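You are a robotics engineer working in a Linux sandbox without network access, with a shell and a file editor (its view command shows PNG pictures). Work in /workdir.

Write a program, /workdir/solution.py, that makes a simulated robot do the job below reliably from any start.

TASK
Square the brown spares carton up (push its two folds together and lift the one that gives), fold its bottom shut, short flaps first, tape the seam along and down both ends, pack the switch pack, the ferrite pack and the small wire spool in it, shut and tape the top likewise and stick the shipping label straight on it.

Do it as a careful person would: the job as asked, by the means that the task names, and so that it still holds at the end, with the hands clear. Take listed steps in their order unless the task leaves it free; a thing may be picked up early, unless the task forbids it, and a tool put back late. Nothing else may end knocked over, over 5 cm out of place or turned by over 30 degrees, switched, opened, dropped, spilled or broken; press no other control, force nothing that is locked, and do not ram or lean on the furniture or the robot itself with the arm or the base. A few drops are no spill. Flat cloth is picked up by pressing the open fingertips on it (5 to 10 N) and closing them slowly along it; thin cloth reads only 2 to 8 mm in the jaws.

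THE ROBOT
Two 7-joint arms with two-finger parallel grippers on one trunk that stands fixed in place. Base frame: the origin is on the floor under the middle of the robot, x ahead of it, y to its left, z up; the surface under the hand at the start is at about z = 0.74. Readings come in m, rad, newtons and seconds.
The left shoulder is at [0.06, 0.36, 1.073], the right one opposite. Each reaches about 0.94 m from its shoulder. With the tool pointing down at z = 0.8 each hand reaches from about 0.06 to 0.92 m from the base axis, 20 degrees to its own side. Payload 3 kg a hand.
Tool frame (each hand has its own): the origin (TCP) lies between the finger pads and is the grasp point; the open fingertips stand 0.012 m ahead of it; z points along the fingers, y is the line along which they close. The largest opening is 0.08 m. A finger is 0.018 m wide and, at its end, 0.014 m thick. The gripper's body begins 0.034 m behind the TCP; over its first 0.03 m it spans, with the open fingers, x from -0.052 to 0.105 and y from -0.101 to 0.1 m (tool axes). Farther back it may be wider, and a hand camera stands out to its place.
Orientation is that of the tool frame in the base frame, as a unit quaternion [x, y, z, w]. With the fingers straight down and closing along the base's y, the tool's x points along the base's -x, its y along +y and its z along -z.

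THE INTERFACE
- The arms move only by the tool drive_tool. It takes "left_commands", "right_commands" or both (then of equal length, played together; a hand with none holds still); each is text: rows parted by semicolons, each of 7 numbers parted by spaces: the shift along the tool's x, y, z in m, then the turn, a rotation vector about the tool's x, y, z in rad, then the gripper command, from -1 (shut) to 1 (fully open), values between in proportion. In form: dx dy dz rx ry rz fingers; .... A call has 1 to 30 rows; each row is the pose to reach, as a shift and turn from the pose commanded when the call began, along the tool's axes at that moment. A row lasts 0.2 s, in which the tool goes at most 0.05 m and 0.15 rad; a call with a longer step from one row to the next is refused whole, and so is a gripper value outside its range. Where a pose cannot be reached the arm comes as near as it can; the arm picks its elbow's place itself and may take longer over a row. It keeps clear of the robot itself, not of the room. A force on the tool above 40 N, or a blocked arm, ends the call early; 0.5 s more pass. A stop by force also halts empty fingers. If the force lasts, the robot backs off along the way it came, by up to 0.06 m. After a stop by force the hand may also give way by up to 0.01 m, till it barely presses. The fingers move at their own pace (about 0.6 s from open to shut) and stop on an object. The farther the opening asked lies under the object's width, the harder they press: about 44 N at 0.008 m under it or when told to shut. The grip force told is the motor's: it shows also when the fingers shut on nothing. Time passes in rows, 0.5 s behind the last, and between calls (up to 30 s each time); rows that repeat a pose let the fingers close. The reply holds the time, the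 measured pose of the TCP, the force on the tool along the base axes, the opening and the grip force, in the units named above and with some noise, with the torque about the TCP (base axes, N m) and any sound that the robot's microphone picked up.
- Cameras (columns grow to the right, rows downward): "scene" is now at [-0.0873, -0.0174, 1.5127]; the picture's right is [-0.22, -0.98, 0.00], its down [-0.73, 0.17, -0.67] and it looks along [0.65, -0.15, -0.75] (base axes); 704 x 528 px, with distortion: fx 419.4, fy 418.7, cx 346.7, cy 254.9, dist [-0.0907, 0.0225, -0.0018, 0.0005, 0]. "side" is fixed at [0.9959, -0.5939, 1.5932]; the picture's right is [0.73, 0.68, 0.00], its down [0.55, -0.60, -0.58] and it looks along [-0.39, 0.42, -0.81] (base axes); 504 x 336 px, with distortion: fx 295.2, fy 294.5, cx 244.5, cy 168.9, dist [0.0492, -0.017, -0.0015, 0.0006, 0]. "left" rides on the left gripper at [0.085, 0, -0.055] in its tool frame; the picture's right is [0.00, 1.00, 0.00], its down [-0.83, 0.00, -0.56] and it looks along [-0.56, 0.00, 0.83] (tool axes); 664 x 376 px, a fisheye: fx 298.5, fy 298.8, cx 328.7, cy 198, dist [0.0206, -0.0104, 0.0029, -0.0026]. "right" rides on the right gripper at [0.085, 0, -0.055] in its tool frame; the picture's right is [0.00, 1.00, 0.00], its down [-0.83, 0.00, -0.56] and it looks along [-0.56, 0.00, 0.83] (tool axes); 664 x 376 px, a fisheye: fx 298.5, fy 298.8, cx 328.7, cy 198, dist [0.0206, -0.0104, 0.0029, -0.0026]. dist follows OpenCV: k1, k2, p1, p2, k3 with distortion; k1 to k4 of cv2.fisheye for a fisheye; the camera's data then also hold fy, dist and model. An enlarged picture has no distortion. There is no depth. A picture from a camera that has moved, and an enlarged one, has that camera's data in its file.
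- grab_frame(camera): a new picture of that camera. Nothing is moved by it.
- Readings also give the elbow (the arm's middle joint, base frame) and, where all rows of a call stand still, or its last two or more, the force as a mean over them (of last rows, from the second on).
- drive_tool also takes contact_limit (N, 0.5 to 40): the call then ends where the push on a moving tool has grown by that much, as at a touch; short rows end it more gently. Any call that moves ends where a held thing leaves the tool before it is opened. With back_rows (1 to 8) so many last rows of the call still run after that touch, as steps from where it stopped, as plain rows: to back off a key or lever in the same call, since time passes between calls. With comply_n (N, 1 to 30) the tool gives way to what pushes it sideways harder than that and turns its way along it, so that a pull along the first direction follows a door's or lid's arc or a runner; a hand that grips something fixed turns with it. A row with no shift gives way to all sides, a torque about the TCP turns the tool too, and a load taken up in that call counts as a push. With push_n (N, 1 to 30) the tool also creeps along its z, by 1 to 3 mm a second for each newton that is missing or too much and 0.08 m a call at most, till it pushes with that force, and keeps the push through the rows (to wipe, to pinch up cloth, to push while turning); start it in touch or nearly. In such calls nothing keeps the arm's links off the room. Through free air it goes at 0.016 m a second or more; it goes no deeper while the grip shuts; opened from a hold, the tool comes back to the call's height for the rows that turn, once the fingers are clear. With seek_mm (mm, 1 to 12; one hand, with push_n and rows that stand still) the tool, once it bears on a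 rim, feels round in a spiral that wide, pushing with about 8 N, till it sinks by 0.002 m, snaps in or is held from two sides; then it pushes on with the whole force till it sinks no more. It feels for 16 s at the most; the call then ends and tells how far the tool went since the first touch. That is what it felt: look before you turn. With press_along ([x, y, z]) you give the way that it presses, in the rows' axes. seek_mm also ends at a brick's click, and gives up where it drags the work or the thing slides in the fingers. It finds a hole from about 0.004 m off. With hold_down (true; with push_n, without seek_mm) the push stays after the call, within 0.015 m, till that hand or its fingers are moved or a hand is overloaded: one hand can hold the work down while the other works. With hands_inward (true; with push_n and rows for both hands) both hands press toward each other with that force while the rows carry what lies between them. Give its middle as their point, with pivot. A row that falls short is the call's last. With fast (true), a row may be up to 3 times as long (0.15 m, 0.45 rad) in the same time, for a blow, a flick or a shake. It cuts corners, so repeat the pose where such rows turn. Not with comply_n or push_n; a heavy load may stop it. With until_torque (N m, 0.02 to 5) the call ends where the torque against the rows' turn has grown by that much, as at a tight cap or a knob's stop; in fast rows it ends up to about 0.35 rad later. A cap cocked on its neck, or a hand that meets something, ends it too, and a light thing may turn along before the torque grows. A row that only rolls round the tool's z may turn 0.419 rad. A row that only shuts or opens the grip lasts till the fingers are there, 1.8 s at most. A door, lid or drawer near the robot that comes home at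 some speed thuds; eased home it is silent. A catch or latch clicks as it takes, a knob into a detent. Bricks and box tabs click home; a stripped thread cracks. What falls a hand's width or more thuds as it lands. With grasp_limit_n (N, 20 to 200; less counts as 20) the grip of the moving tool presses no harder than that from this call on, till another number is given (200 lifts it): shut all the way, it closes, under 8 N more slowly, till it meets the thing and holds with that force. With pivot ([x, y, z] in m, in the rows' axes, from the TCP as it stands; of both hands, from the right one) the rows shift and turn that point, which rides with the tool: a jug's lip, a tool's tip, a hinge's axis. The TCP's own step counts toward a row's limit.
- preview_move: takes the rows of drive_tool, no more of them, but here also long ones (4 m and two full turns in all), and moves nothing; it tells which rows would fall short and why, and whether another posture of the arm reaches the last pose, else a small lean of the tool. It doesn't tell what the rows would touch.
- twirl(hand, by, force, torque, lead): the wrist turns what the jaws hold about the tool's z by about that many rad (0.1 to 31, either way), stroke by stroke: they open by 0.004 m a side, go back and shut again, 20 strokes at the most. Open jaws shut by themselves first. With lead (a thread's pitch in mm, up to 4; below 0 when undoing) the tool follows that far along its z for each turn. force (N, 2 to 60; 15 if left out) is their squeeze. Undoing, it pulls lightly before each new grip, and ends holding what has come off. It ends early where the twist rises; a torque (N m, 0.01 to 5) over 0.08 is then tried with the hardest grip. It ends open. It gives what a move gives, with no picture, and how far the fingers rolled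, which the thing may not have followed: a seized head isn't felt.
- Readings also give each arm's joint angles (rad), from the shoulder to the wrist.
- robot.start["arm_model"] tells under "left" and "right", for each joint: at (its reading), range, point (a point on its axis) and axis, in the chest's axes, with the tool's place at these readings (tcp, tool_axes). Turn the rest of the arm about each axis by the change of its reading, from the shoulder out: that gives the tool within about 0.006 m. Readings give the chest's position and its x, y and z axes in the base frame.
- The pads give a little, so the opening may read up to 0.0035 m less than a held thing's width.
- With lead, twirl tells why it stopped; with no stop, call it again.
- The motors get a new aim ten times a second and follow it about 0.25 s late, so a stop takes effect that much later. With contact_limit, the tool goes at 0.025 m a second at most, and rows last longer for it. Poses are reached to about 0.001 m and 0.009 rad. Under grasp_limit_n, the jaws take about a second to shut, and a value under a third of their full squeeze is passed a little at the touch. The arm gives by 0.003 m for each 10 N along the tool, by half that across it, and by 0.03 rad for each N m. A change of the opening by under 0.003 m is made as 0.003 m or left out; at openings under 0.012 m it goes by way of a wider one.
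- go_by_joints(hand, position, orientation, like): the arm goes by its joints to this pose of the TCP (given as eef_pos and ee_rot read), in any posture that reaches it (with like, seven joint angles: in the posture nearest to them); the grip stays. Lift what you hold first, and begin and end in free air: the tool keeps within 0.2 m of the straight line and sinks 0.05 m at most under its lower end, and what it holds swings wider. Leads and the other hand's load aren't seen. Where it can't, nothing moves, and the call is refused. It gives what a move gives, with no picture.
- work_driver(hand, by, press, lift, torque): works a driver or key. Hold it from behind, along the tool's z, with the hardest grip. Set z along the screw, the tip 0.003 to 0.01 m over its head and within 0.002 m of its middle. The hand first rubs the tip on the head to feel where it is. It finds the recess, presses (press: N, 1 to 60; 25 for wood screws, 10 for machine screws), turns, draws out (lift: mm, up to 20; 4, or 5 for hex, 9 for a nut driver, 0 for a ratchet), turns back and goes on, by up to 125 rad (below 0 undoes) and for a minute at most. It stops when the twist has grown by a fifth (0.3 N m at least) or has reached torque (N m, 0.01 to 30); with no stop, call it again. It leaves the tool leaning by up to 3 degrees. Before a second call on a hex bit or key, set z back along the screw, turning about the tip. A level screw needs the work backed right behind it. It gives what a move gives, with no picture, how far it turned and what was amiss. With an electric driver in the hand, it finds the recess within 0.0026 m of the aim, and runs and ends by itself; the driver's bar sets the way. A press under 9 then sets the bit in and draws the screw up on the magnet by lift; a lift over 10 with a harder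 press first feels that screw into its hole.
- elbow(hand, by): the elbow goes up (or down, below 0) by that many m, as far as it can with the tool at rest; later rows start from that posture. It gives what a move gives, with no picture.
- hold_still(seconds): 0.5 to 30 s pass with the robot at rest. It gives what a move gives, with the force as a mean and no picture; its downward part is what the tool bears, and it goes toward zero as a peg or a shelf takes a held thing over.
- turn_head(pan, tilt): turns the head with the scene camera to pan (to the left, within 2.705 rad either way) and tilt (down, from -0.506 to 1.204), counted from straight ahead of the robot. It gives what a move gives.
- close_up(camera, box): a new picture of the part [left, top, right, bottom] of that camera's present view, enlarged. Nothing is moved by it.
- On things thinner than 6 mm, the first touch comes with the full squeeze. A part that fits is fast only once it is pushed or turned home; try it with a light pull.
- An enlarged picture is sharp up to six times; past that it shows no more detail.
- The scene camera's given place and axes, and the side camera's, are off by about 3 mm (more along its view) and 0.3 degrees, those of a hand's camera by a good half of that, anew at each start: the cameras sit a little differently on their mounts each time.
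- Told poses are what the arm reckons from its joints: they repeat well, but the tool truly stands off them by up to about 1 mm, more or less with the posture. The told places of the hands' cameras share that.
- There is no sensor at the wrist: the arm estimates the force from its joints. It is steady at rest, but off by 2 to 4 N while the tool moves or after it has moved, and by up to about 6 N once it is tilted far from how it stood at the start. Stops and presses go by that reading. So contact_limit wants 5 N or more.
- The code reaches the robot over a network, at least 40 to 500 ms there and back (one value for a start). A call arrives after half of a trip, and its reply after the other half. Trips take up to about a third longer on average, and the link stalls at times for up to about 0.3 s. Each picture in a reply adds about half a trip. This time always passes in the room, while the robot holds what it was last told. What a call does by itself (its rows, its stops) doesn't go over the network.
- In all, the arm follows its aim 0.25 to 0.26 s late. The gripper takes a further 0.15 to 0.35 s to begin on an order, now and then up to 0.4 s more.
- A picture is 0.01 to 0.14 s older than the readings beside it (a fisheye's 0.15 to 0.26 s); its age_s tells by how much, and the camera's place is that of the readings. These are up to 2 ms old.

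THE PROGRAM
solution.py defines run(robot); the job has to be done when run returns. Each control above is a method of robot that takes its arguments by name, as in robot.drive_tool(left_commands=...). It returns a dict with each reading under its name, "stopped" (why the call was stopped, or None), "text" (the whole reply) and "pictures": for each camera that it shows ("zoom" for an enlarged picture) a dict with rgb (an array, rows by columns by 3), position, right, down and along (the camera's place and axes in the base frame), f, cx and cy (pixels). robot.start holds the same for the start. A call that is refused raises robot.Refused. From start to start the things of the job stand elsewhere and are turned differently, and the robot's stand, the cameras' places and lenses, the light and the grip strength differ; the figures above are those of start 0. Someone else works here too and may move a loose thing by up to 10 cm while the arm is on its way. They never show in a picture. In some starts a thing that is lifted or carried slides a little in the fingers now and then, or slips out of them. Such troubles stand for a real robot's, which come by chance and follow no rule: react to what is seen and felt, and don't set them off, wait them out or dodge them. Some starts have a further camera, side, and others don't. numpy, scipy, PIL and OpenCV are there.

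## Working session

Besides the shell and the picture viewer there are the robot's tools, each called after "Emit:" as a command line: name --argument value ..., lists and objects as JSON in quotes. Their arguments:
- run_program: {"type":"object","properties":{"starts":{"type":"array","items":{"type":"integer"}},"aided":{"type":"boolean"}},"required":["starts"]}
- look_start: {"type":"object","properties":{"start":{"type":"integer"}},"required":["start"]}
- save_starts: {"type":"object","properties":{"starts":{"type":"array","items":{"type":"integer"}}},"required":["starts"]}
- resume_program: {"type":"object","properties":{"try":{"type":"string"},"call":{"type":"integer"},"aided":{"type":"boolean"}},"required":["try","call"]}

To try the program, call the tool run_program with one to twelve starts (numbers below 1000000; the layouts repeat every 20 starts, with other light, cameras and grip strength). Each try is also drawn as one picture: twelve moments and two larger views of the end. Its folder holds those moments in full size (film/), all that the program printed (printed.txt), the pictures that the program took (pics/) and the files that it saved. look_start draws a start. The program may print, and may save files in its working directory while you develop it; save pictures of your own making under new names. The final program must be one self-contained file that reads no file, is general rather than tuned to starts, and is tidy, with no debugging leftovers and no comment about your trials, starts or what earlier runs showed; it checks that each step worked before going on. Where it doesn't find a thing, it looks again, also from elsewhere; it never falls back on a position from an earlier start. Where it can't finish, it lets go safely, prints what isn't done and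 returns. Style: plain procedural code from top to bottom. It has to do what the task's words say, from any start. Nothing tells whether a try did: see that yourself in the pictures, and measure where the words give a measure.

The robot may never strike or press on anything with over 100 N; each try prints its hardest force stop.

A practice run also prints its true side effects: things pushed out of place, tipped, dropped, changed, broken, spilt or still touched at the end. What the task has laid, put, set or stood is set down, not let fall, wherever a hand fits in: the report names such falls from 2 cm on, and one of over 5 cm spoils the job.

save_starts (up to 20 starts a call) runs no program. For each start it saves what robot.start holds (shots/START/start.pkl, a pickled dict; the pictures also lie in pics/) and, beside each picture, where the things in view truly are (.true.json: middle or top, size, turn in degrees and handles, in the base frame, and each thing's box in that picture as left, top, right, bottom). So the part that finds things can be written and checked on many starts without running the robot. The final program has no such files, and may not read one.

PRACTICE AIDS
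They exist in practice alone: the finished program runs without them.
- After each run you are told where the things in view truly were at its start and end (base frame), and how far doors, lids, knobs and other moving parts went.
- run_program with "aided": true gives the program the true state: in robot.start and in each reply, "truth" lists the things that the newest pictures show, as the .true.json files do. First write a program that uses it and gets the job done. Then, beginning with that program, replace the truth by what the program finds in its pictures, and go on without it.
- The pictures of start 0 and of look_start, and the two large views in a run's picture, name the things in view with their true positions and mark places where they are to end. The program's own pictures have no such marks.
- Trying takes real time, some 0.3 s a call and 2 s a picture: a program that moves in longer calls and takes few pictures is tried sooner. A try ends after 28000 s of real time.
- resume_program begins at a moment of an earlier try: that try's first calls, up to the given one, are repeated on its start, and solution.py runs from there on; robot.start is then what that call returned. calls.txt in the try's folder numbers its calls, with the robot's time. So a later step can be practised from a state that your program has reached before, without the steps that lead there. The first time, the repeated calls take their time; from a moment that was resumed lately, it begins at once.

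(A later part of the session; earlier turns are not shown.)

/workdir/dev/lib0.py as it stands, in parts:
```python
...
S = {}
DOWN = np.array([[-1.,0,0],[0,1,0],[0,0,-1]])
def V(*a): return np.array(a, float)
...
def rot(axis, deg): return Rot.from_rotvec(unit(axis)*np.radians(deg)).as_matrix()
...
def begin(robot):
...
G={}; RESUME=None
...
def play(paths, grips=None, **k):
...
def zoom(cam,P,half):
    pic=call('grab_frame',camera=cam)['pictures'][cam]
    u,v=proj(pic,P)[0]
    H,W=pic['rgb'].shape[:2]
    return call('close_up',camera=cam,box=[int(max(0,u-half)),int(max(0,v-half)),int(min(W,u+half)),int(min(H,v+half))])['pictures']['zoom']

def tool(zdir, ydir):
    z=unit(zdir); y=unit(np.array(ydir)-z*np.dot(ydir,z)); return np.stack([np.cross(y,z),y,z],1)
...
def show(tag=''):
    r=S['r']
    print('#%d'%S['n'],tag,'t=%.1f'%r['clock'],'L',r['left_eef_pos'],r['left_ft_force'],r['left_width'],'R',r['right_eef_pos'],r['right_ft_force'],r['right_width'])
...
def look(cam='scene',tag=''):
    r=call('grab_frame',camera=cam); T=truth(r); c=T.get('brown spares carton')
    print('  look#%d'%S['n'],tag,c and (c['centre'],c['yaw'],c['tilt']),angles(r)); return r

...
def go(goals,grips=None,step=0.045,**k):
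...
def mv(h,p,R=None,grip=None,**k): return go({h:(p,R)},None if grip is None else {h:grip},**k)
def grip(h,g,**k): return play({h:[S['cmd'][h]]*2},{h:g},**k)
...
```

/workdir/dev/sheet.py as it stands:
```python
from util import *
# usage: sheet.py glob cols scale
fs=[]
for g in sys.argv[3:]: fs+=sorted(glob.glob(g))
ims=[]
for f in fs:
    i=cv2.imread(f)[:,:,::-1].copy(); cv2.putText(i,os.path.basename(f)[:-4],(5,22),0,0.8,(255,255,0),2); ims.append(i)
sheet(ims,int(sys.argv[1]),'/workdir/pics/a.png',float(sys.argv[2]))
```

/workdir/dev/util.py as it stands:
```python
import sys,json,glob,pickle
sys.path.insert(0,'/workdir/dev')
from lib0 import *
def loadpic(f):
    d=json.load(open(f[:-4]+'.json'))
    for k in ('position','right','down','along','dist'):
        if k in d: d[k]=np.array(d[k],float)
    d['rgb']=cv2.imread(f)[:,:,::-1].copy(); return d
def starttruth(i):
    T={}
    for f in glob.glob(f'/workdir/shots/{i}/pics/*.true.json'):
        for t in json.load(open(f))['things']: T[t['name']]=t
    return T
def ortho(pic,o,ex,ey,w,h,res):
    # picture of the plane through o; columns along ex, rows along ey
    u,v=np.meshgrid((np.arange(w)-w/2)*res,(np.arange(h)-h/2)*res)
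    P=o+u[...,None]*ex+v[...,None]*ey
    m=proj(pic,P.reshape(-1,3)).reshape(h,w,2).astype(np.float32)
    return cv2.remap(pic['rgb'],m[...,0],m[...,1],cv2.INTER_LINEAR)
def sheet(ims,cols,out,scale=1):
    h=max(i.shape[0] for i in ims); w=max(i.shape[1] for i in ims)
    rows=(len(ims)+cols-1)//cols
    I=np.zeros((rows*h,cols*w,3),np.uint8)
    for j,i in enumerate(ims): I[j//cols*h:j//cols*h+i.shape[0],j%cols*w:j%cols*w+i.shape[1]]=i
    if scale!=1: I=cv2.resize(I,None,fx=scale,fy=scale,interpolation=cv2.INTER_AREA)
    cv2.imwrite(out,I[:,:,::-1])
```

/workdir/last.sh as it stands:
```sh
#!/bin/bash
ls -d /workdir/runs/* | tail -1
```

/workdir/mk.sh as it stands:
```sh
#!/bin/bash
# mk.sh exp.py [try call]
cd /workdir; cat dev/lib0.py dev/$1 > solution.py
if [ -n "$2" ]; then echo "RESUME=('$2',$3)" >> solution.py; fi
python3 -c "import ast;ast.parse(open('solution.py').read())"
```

Emit:
resume_program --try "013_start11" --call 36 --aided true

```text
start 11: the program ran to its end; ended at 123 s after 33 calls; force stops 1, the hardest at 48 N; side effects: spares carton back bottom is still touched; spares carton front bottom is still touched; spares carton left bottom is still touched; spares carton right bottom is still touched; picture: runs/020_start11/film.png
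truly, at the start (base frame, m): brown spares carton middle [0.528, -0.166, 0.742], turned -94.0 degrees; switch pack middle [0.397, 0.037, 0.757], turned 50.0 degrees; brown spares carton inside top [0.489, -0.164, 0.818], turned -94.0 degrees; ferrite pack middle [0.52, 0.053, 0.756], turned 156.0 degrees; small wire spool middle [0.491, 0.179, 0.756], turned 55.0 degrees; shipping label middle [0.639, 0.168, 0.815], turned -82.0 degrees; label feeder middle [0.671, 0.173, 0.777], turned -82.0 degrees; brown spares carton back bottom flap middle [0.434, -0.31, 0.751], turned to 0.0 degrees (shut 90.0, open 0.0); brown spares carton front bottom flap middle [0.445, -0.16, 0.742], turned to 0.0 degrees (shut 90.0, open 0.0); brown spares carton left bottom flap middle [0.451, -0.126, 0.748], turned to 0.0 degrees (shut 90.0, open 0.0); brown spares carton back wall middle [0.517, -0.316, 0.751], turned to 178.0 degrees (shut 90.0, open 0.0); brown spares carton left wall middle [0.531, -0.131, 0.748], turned to 2.0 degrees (shut 90.0, open 0.0); brown spares carton right bottom flap middle [0.435, -0.345, 0.744], turned to -0.0 degrees (shut 90.0, open 0.0); brown spares carton right wall middle [0.515, -0.351, 0.744], turned to 2.0 degrees (shut 90.0, open 0.0); brown spares carton back top flap middle [0.601, -0.322, 0.751], turned to 0.0 degrees (shut 90.0, open 0.0); brown spares carton left top flap middle [0.611, -0.137, 0.748], turned to 0.0 degrees (shut 90.0, open 0.0)
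truly, at the end (base frame, m): brown spares carton middle [0.403, -0.202, 0.861], turned -13.0 degrees; switch pack middle [0.397, 0.037, 0.757], turned 50.0 degrees; brown spares carton inside top [0.421, -0.128, 0.901], turned -13.0 degrees; ferrite pack middle [0.52, 0.053, 0.756], turned 156.0 degrees; small wire spool middle [0.491, 0.179, 0.756], turned 55.0 degrees; shipping label middle [0.639, 0.168, 0.815], turned -82.0 degrees; brown spares carton back bottom flap middle [0.496, -0.054, 0.938], turned to -36.8 degrees (shut 90.0, open 0.0); brown spares carton back wall middle [0.491, -0.077, 0.861], turned to 112.0 degrees (shut 90.0, open 0.0); brown spares carton left bottom flap middle [0.365, -0.132, 0.923], turned to 58.3 degrees (shut 90.0, open 0.0); brown spares carton front bottom flap middle [0.398, -0.226, 0.937], turned to -38.8 degrees (shut 90.0, open 0.0); brown spares carton right wall middle [0.556, -0.166, 0.861], turned to 68.0 degrees (shut 90.0, open 0.0); brown spares carton right bottom flap middle [0.563, -0.171, 0.94], turned to -13.6 degrees (shut 90.0, open 0.0); brown spares carton left wall middle [0.338, -0.113, 0.861], turned to 68.0 degrees (shut 90.0, open 0.0); brown spares carton front top flap middle [0.403, -0.202, 0.778], turned to 0.0 degrees (shut 90.0, open 0.0); brown spares carton back top flap middle [0.491, -0.077, 0.778], turned to 1.2 degrees (shut 90.0, open 0.0); brown spares carton right top flap middle [0.556, -0.167, 0.782], turned to -1.4 degrees (shut 90.0, open 0.0)
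truly, parts that move: brown spares carton back bottom flap turns from 90 (shut) to 0 (open) degrees: 0 at the start, -41.5 to 0 on the way, -36.8 at the end; brown spares carton front bottom flap turns from 90 (shut) to 0 (open) degrees: 0 at the start, -51.8 to 2.2 on the way, -38.8 at the end; brown spares carton left bottom flap turns from 90 (shut) to 0 (open) degrees: 0 at the start, 0 to 58.3 on the way, 58.3 at the end; brown spares carton back wall turns from 90 (shut) to 0 (open) degrees: 178 at the start, 56.1 to 178 on the way, 112 at the end; brown spares carton left wall turns from 90 (shut) to 0 (open) degrees: 2 at the start, 2 to 123.9 on the way, 68 at the end; brown spares carton right bottom flap turns from 90 (shut) to 0 (open) degrees: -0 at the start, -24.2 to -0 on the way, -13.6 at the end; brown spares carton right wall turns from 90 (shut) to 0 (open) degrees: 2 at the start, 2 to 123.9 on the way, 68 at the end; brown spares carton back top flap turns from 90 (shut) to 0 (open) degrees: 0 at the start, 0 to 2.4 on the way, 1.2 at the end
  look#37  ([0.526, -0.194, 0.742], -94.0, 0) bb=0 bt=0 bw=134 fb=0 lb=0 lt=0 lw=46 rb=-0 rt=-0 rw=46
   q left [1.127, 0.661, -0.056, 1.815, -1.993, 0.518, 1.093] torque [-0.11, -0.08, 0.02] gripF 0.1
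#42  t=65.0 L [0.4388, -0.2508, 0.9328] [1.5, -0.7, 0.1] 0.0033 R [0.5134, -0.5235, 1.0477] [0.3, -0.7, -1.8] 0.0
  look#43  ([0.49, -0.168, 0.802], -94.0, 31) bb=-3 bt=0 bw=147 fb=0 lb=0 lt=-1 lw=33 rb=-0 rt=1 rw=33
#44  t=68.5 L [0.5504, -0.1002, 1.0398] [1.0, 0.3, -1.1] 0.0033 R [0.5136, -0.5234, 1.0476] [0.1, -0.6, -1.9] 0.0
  look#45  ([0.437, -0.039, 0.928], -90.0, 88) bb=-2 bt=0 bw=132 fb=0 lb=0 lt=-1 lw=48 rb=-0 rt=1 rw=48
#47  t=74.2 L [0.5504, -0.0976, 1.0367] [2.6, 5.0, -5.9] 0.0033 R [0.5266, -0.1562, 1.039] [0.0, -5.2, 6.1] 0.0
#48  t=79.4 L [0.5489, -0.1017, 1.0401] [1.0, -4.2, -0.7] 0.0033 R [0.4815, -0.3123, 1.0356] [1.4, 5.2, 1.5] 0.0
  look#49  ([0.428, -0.223, 0.916], -90.0, 84) bb=-6 bt=0 bw=56 fb=0 lb=0 lt=-1 lw=124 rb=-24 rt=1 rw=124
  look#51  ([0.404, -0.103, 0.921], -90.0, 86) bb=-4 bt=0 bw=104 fb=0 lb=0 lt=-1 lw=76 rb=-10 rt=1 rw=76
#56  t=95.7 L [0.4601, -0.0735, 0.97] [1.5, 0.1, 1.9] 0.0033 R [0.4998, -0.35, 1.1199] [0.4, 0.7, 0.4] 0.0
  look#57  ([0.448, -0.218, 0.862], 0.0, 90) bb=-0 bt=0 bw=110 fb=0 lb=0 lt=-1 lw=70 rb=-10 rt=1 rw=70
pinch radius 0.06299999999999997
#59  t=100.4 L [0.4592, -0.0732, 0.9706] [1.5, 0.3, 4.3] 0.0033 R [0.5618, -0.2096, 0.9933] [-1.0, -1.6, 32.3] 0.0
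#60  t=108.4 L [0.4602, -0.0331, 0.9574] [2.1, 0.5, 2.5] 0.0037 R [0.4998, -0.2578, 0.9664] [0.9, -2.1, 0.4] 0.0
  look#61  ([0.392, -0.191, 0.863], -5.0, 89) bb=-42 bt=2 bw=128 fb=-52 ft=-0 lb=0 lw=52 rb=-10 rt=1 rw=52
  look#63  ([0.411, -0.206, 0.866], -4.0, 90) bb=-41 bt=2 bw=120 fb=-38 lb=0 lt=-1 lw=60 rb=-10 rt=0 rw=60
   >> ['stopped in row 21 (right hand): the force on the tool passed its limit at 48 N (the readings are from after the stop); the commanded pose is now the measured one']
#68 -1 t=122.1 L [0.4613, -0.0311, 0.9564] [0.4, -0.6, 0.9] 0.0056 R [0.4613, -0.1535, 0.9065] [2.5, -2.2, 4.9] 0.01
  look#69  ([0.403, -0.203, 0.861], -13.0, 90) bb=-37 bt=1 bw=112 fb=-39 ft=0 lb=58 lw=68 rb=-14 rt=-1 rw=68
```

```bash
cd /workdir; R=$(./last.sh); head -14 $R/printed.txt; cd dev; python3 sheet.py 3 0.8 "$R/pics/*zoom.png"
```

```text
  look#37  ([0.526, -0.194, 0.742], -94.0, 0) bb=0 bt=0 bw=134 fb=0 lb=0 lt=0 lw=46 rb=-0 rt=-0 rw=46
   q left [1.127, 0.661, -0.056, 1.815, -1.993, 0.518, 1.093] torque [-0.11, -0.08, 0.02] gripF 0.1
#42  t=65.0 L [0.4388, -0.2508, 0.9328] [1.5, -0.7, 0.1] 0.0033 R [0.5134, -0.5235, 1.0477] [0.3, -0.7, -1.8] 0.0
  look#43  ([0.49, -0.168, 0.802], -94.0, 31) bb=-3 bt=0 bw=147 fb=0 lb=0 lt=-1 lw=33 rb=-0 rt=1 rw=33
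#44  t=68.5 L [0.5504, -0.1002, 1.0398] [1.0, 0.3, -1.1] 0.0033 R [0.5136, -0.5234, 1.0476] [0.1, -0.6, -1.9] 0.0
  look#45  ([0.437, -0.039, 0.928], -90.0, 88) bb=-2 bt=0 bw=132 fb=0 lb=0 lt=-1 lw=48 rb=-0 rt=1 rw=48
#47  t=74.2 L [0.5504, -0.0976, 1.0367] [2.6, 5.0, -5.9] 0.0033 R [0.5266, -0.1562, 1.039] [0.0, -5.2, 6.1] 0.0
#48  t=79.4 L [0.5489, -0.1017, 1.0401] [1.0, -4.2, -0.7] 0.0033 R [0.4815, -0.3123, 1.0356] [1.4, 5.2, 1.5] 0.0
  look#49  ([0.428, -0.223, 0.916], -90.0, 84) bb=-6 bt=0 bw=56 fb=0 lb=0 lt=-1 lw=124 rb=-24 rt=1 rw=124
  look#51  ([0.404, -0.103, 0.921], -90.0, 86) bb=-4 bt=0 bw=104 fb=0 lb=0 lt=-1 lw=76 rb=-10 rt=1 rw=76
#56  t=95.7 L [0.4601, -0.0735, 0.97] [1.5, 0.1, 1.9] 0.0033 R [0.4998, -0.35, 1.1199] [0.4, 0.7, 0.4] 0.0
  look#57  ([0.448, -0.218, 0.862], 0.0, 90) bb=-0 bt=0 bw=110 fb=0 lb=0 lt=-1 lw=70 rb=-10 rt=1 rw=70
pinch radius 0.06299999999999997
#59  t=100.4 L [0.4592, -0.0732, 0.9706] [1.5, 0.3, 4.3] 0.0033 R [0.5618, -0.2096, 0.9933] [-1.0, -1.6, 32.3] 0.0
```

View /workdir/pics/a.png

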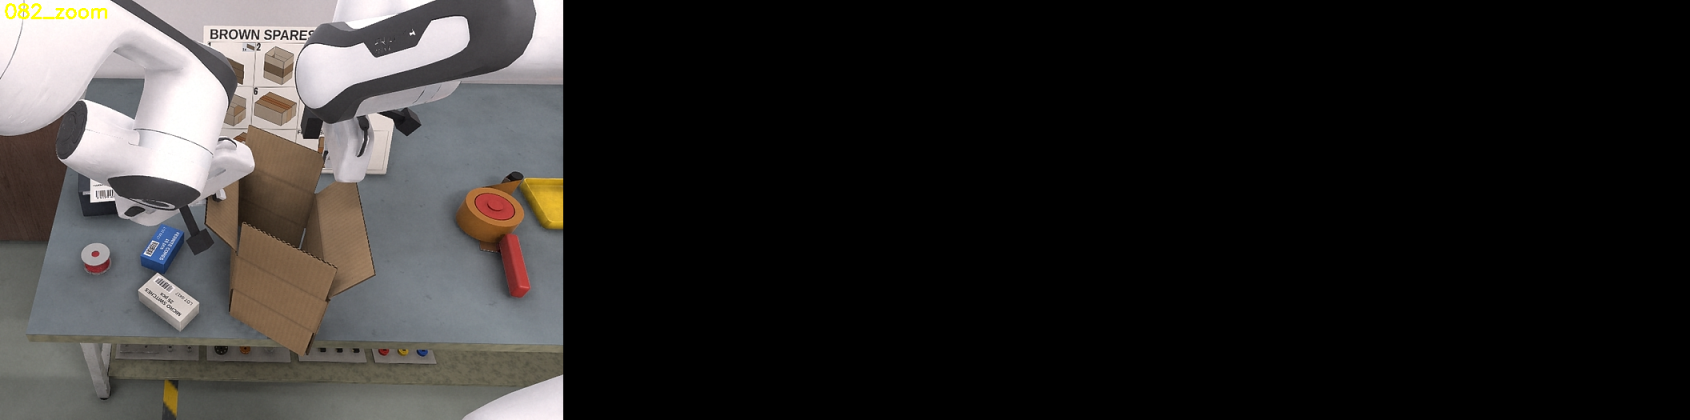

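```bash
cd /workdir
cat > dev/e13.py <<'E'
def sc(a): return np.sin(np.radians(a)),np.cos(np.radians(a))
def run(robot):
    begin(robot)
    off=0.04
    RV=rot(X,-20)@tool(-Z,X)
    c=V(0.50,-0.15,0.74); G['c']=c; W=lambda *p:c+V(*p)
    RB=rot(Z,90)@RV; H=0.1535/2
    s0,c0=sc(48)
    mv('left',W(H*c0-off,H*s0,0.30),RB,step=0.03)
    mv('left',W(H*c0-off,H*s0,0.25),step=0.02)
    mv('left',W(H*c0-off,H*s0,0.21),contact_limit=5); show(); look()
    grip('left',-0.2); mv('left',S['cmd']['left'][0]+0.05*Z)
    r=0.056
    def fl(side,a,th,du=0.035):
        s,c=sc(a); st,ct=sc(th); return W(side*(H*ct+du),side*(H*st+r*s),0.167+r*c),rot(X,-side*a)@DOWN
    up=lambda p,d:(p[0]+d*Z,p[1])
    go({'left':up(fl(1,0,48),0.06),'right':up(fl(-1,0,48),0.06)},{'left':0,'right':0})
    go({'left':fl(1,0,48),'right':fl(-1,0,48)},step=0.02); show()
    play({h:[S['cmd'][h]]*2 for h in ('left','right')},{'left':-1,'right':-1}); show(); look()
    def seq(L): play({'left':[fl(1,*a) for a in L],'right':[fl(-1,*a) for a in L]}); show(L[-1]); look()
    seq([(a,48+a*0.3) for a in range(5,41,5)])
    seq([(40,t) for t in range(65,136,5)]+[(40,135)])
    seq([(40,140)]*2)
    seq([(40,t) for t in range(135,89,-5)]+[(40,90)])
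    seq([(a,90) for a in range(45,81,5)])
    seq([(a,90) for a in range(75,39,-5)])
    zoom('scene',W(0,0,0.15),130)
    grip('right',0); p,R=S['cmd']['right']; mv('right',p-0.05*R[:,2]); look()
    RA=tool(-Z,-X); G.update(RA=RA)
    mv('right',W(0,-0.08,0.30),RA,-1)
    for e in (-1,1):
        def tip(a,r=0.058):
            s,c=sc(a); return W(e*(0.1117-r*s+0.016*np.sign(c)*min(1,abs(c)*3)),-0.005,0.163+r*c+0.012+0.002*s),RA
        mv('right',tip(-12)[0]+0.04*Z); mv('right',*tip(-12),step=0.02)
        q=play({'right':[tip(a) for a in list(range(-8,131,7))+[130,130]]}); show(e); look()
        if q['stopped']: return
        play({'right':[tip(a) for a in range(120,40,-12)]}); mv('right',W(0,-0.02,0.27)); look()
    zoom('scene',W(0,0,0.15),130)
    mv('right',W(0,-0.02,0.25),grip=1); mv('right',W(0,-0.02,0.177),step=0.015); show(); look()
    zoom('scene',W(0,0,0.15),130)
E
./mk.sh e13.py 020_start11 45
```

```text
(no output)
```

Emit:
resume_program --try "020_start11" --call 45 --aided true

```text
start 11: the program ran to its end; ended at 128 s after 32 calls; force stops 1, the hardest at 59 N; side effects: spares carton left bottom is still touched; spares carton back bottom is still touched; picture: runs/021_start11/film.png
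truly, at the start (base frame, m): brown spares carton middle [0.528, -0.166, 0.742], turned -94.0 degrees; switch pack middle [0.397, 0.037, 0.757], turned 50.0 degrees; brown spares carton inside top [0.489, -0.164, 0.818], turned -94.0 degrees; ferrite pack middle [0.52, 0.053, 0.756], turned 156.0 degrees; small wire spool middle [0.491, 0.179, 0.756], turned 55.0 degrees; shipping label middle [0.639, 0.168, 0.815], turned -82.0 degrees; label feeder middle [0.671, 0.173, 0.777], turned -82.0 degrees; brown spares carton back bottom flap middle [0.434, -0.31, 0.751], turned to 0.0 degrees (shut 90.0, open 0.0); brown spares carton front bottom flap middle [0.445, -0.16, 0.742], turned to 0.0 degrees (shut 90.0, open 0.0); brown spares carton left bottom flap middle [0.451, -0.126, 0.748], turned to 0.0 degrees (shut 90.0, open 0.0); brown spares carton back wall middle [0.517, -0.316, 0.751], turned to 178.0 degrees (shut 90.0, open 0.0); brown spares carton left wall middle [0.531, -0.131, 0.748], turned to 2.0 degrees (shut 90.0, open 0.0); brown spares carton right bottom flap middle [0.435, -0.345, 0.744], turned to -0.0 degrees (shut 90.0, open 0.0); brown spares carton right wall middle [0.515, -0.351, 0.744], turned to 2.0 degrees (shut 90.0, open 0.0); brown spares carton back top flap middle [0.601, -0.322, 0.751], turned to 0.0 degrees (shut 90.0, open 0.0); brown spares carton left top flap middle [0.611, -0.137, 0.748], turned to 0.0 degrees (shut 90.0, open 0.0)
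truly, at the end (base frame, m): brown spares carton middle [0.577, -0.21, 0.862], turned 4.0 degrees; switch pack middle [0.397, 0.037, 0.757], turned 50.0 degrees; brown spares carton inside top [0.572, -0.134, 0.902], turned 4.0 degrees; ferrite pack middle [0.52, 0.053, 0.756], turned 156.0 degrees; small wire spool middle [0.491, 0.179, 0.756], turned 55.0 degrees; shipping label middle [0.639, 0.168, 0.815], turned -82.0 degrees; brown spares carton left bottom flap middle [0.46, -0.135, 0.924], turned to 57.5 degrees (shut 90.0, open 0.0); brown spares carton back bottom flap middle [0.507, -0.048, 0.937], turned to -41.1 degrees (shut 90.0, open 0.0); brown spares carton left wall middle [0.431, -0.149, 0.861], turned to 113.1 degrees (shut 90.0, open 0.0); brown spares carton back wall middle [0.509, -0.073, 0.862], turned to 66.9 degrees (shut 90.0, open 0.0); brown spares carton right bottom flap middle [0.654, -0.134, 0.943], turned to -0.0 degrees (shut 90.0, open 0.0); brown spares carton left top flap middle [0.431, -0.149, 0.781], turned to -1.3 degrees (shut 90.0, open 0.0); brown spares carton front bottom flap middle [0.578, -0.235, 0.937], turned to -39.4 degrees (shut 90.0, open 0.0); brown spares carton right wall middle [0.654, -0.133, 0.863], turned to 113.1 degrees (shut 90.0, open 0.0); brown spares carton back top flap middle [0.509, -0.072, 0.778], turned to 0.1 degrees (shut 90.0, open 0.0); brown spares carton front top flap middle [0.577, -0.21, 0.778], turned to -0.0 degrees (shut 90.0, open 0.0)
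truly, parts that move: brown spares carton back bottom flap turns from 90 (shut) to 0 (open) degrees: 0 at the start, -79.5 to 0 on the way, -41.1 at the end; brown spares carton front bottom flap turns from 90 (shut) to 0 (open) degrees: 0 at the start, -79.1 to 0 on the way, -39.4 at the end; brown spares carton left bottom flap turns from 90 (shut) to 0 (open) degrees: 0 at the start, 0 to 57.7 on the way, 57.5 at the end; brown spares carton back wall turns from 90 (shut) to 0 (open) degrees: 178 at the start, 45 to 178 on the way, 66.9 at the end; brown spares carton left wall turns from 90 (shut) to 0 (open) degrees: 2 at the start, 2 to 135 on the way, 113.1 at the end; brown spares carton right bottom flap turns from 90 (shut) to 0 (open) degrees: -0 at the start, -0 to -0 on the way, -0 at the end; brown spares carton right wall turns from 90 (shut) to 0 (open) degrees: 2 at the start, 2 to 135 on the way, 113.1 at the end; brown spares carton back top flap turns from 90 (shut) to 0 (open) degrees: 0 at the start, -0.8 to 1.2 on the way, 0.1 at the end
#48  t=77.1 L [0.5116, -0.0931, 0.9691] [0.5, -0.6, 1.5] 0.0033 R [0.513, -0.5234, 1.0482] [-0.6, -1.2, 1.6] 0.0
  look#49  ([0.447, -0.205, 0.862], 0.0, 90) bb=-0 bt=-0 bw=134 fb=0 ft=2 lb=0 lw=46 rb=-0 rt=1 rw=46
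#53  t=86.6 L [0.5865, -0.0929, 0.9625] [1.5, -0.2, 0.3] 0.0403 R [0.4129, -0.2071, 0.9633] [0.9, 1.3, -1.6] 0.04
#54  t=88.6 L [0.5862, -0.0931, 0.9627] [0.1, -1.0, 0.1] 0.0033 R [0.4132, -0.207, 0.9635] [1.9, 2.1, -1.2] 0.0033
  look#55  ([0.447, -0.207, 0.861], 0.0, 90) bb=-0 bt=-0 bw=133 fb=-0 ft=1 lb=0 lw=47 rb=-0 rt=1 rw=47
#56 (40, 60.0) t=92.0 L [0.5735, -0.048, 0.9508] [2.0, -1.6, 3.4] 0.0033 R [0.4264, -0.2523, 0.951] [1.9, 4.4, 3.8] 0.0033
  look#57  ([0.46, -0.216, 0.861], 0.0, 90) bb=-39 bt=1 bw=121 fb=-39 ft=2 lb=0 lw=59 rb=-0 rt=1 rw=59
#58 (40, 135) t=96.7 L [0.482, -0.0588, 0.9509] [4.0, 2.2, 5.0] 0.0033 R [0.5188, -0.2404, 0.951] [-0.9, -0.2, 3.4] 0.0033
  look#59  ([0.552, -0.204, 0.861], 1.0, 90) bb=-39 bt=-1 bw=46 fb=-39 ft=-1 lb=0 lw=134 rb=-0 rt=1 rw=134
#60 (40, 140) t=98.8 L [0.48, -0.0608, 0.9517] [8.6, 7.6, 7.6] 0.0033 R [0.5226, -0.238, 0.9519] [-6.2, -7.0, 5.8] 0.0037
  look#61  ([0.555, -0.202, 0.861], 2.0, 90) bb=-38 bt=-0 bw=45 fb=-38 ft=-1 lb=0 lw=135 rb=-0 rt=1 rw=135
#62 (40, 90) t=102.5 L [0.5339, -0.0379, 0.9508] [0.6, 1.2, 6.0] 0.0033 R [0.4642, -0.2634, 0.951] [0.3, 0.6, 4.2] 0.0033
  look#63  ([0.498, -0.227, 0.861], 0.0, 90) bb=-39 bt=1 bw=90 fb=-39 ft=0 lb=0 lw=90 rb=-0 rt=1 rw=90
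#64 (80, 90) t=105.7 L [0.5352, -0.0176, 0.9178] [2.2, 2.6, 6.0] 0.0033 R [0.464, -0.2831, 0.9179] [-0.5, -1.1, 6.4] 0.0033
  look#65  ([0.498, -0.227, 0.861], 0.0, 90) bb=-80 bt=1 bw=90 fb=-79 ft=0 lb=0 lw=90 rb=-0 rt=1 rw=90
#66 (40, 90) t=109.0 L [0.535, -0.0367, 0.9508] [1.8, 1.9, 3.9] 0.0033 R [0.4644, -0.2633, 0.9507] [0.7, -1.5, 1.3] 0.0033
  look#67  ([0.498, -0.227, 0.861], 0.0, 90) bb=-40 bt=0 bw=90 fb=-40 ft=1 lb=0 lw=90 rb=-0 rt=1 rw=90
  look#72  ([0.494, -0.228, 0.861], 0.0, 90) bb=-40 bt=-0 bw=92 fb=-39 ft=1 lb=0 lw=88 rb=-0 rt=1 rw=88
   >> ['stopped in row 17 (right hand): the force on the tool passed its limit at 59 N (the readings are from after the stop); the commanded pose is now the measured one']
#76 -1 t=126.8 L [0.5433, -0.0319, 0.9503] [8.4, 1.8, 4.6] 0.0037 R [0.445, -0.1522, 0.9326] [-6.6, -0.7, 9.6] 0.0067
  look#77  ([0.577, -0.21, 0.862], 4.0, 90) bb=-41 bt=0 bw=67 fb=-39 ft=-0 lb=58 lt=-1 lw=113 rb=-0 rw=113
```

```bash
cd /workdir; R=$(./last.sh); head -16 $R/printed.txt; cd dev; python3 sheet.py 3 0.8 "$R/pics/*zoom.png"
```

```text
#48  t=77.1 L [0.5116, -0.0931, 0.9691] [0.5, -0.6, 1.5] 0.0033 R [0.513, -0.5234, 1.0482] [-0.6, -1.2, 1.6] 0.0
  look#49  ([0.447, -0.205, 0.862], 0.0, 90) bb=-0 bt=-0 bw=134 fb=0 ft=2 lb=0 lw=46 rb=-0 rt=1 rw=46
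#53  t=86.6 L [0.5865, -0.0929, 0.9625] [1.5, -0.2, 0.3] 0.0403 R [0.4129, -0.2071, 0.9633] [0.9, 1.3, -1.6] 0.04
#54  t=88.6 L [0.5862, -0.0931, 0.9627] [0.1, -1.0, 0.1] 0.0033 R [0.4132, -0.207, 0.9635] [1.9, 2.1, -1.2] 0.0033
  look#55  ([0.447, -0.207, 0.861], 0.0, 90) bb=-0 bt=-0 bw=133 fb=-0 ft=1 lb=0 lw=47 rb=-0 rt=1 rw=47
#56 (40, 60.0) t=92.0 L [0.5735, -0.048, 0.9508] [2.0, -1.6, 3.4] 0.0033 R [0.4264, -0.2523, 0.951] [1.9, 4.4, 3.8] 0.0033
  look#57  ([0.46, -0.216, 0.861], 0.0, 90) bb=-39 bt=1 bw=121 fb=-39 ft=2 lb=0 lw=59 rb=-0 rt=1 rw=59
#58 (40, 135) t=96.7 L [0.482, -0.0588, 0.9509] [4.0, 2.2, 5.0] 0.0033 R [0.5188, -0.2404, 0.951] [-0.9, -0.2, 3.4] 0.0033
  look#59  ([0.552, -0.204, 0.861], 1.0, 90) bb=-39 bt=-1 bw=46 fb=-39 ft=-1 lb=0 lw=134 rb=-0 rt=1 rw=134
#60 (40, 140) t=98.8 L [0.48, -0.0608, 0.9517] [8.6, 7.6, 7.6] 0.0033 R [0.5226, -0.238, 0.9519] [-6.2, -7.0, 5.8] 0.0037
  look#61  ([0.555, -0.202, 0.861], 2.0, 90) bb=-38 bt=-0 bw=45 fb=-38 ft=-1 lb=0 lw=135 rb=-0 rt=1 rw=135
#62 (40, 90) t=102.5 L [0.5339, -0.0379, 0.9508] [0.6, 1.2, 6.0] 0.0033 R [0.4642, -0.2634, 0.951] [0.3, 0.6, 4.2] 0.0033
  look#63  ([0.498, -0.227, 0.861], 0.0, 90) bb=-39 bt=1 bw=90 fb=-39 ft=0 lb=0 lw=90 rb=-0 rt=1 rw=90
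#64 (80, 90) t=105.7 L [0.5352, -0.0176, 0.9178] [2.2, 2.6, 6.0] 0.0033 R [0.464, -0.2831, 0.9179] [-0.5, -1.1, 6.4] 0.0033
  look#65  ([0.498, -0.227, 0.861], 0.0, 90) bb=-80 bt=1 bw=90 fb=-79 ft=0 lb=0 lw=90 rb=-0 rt=1 rw=90
#66 (40, 90) t=109.0 L [0.535, -0.0367, 0.9508] [1.8, 1.9, 3.9] 0.0033 R [0.4644, -0.2633, 0.9507] [0.7, -1.5, 1.3] 0.0033
```

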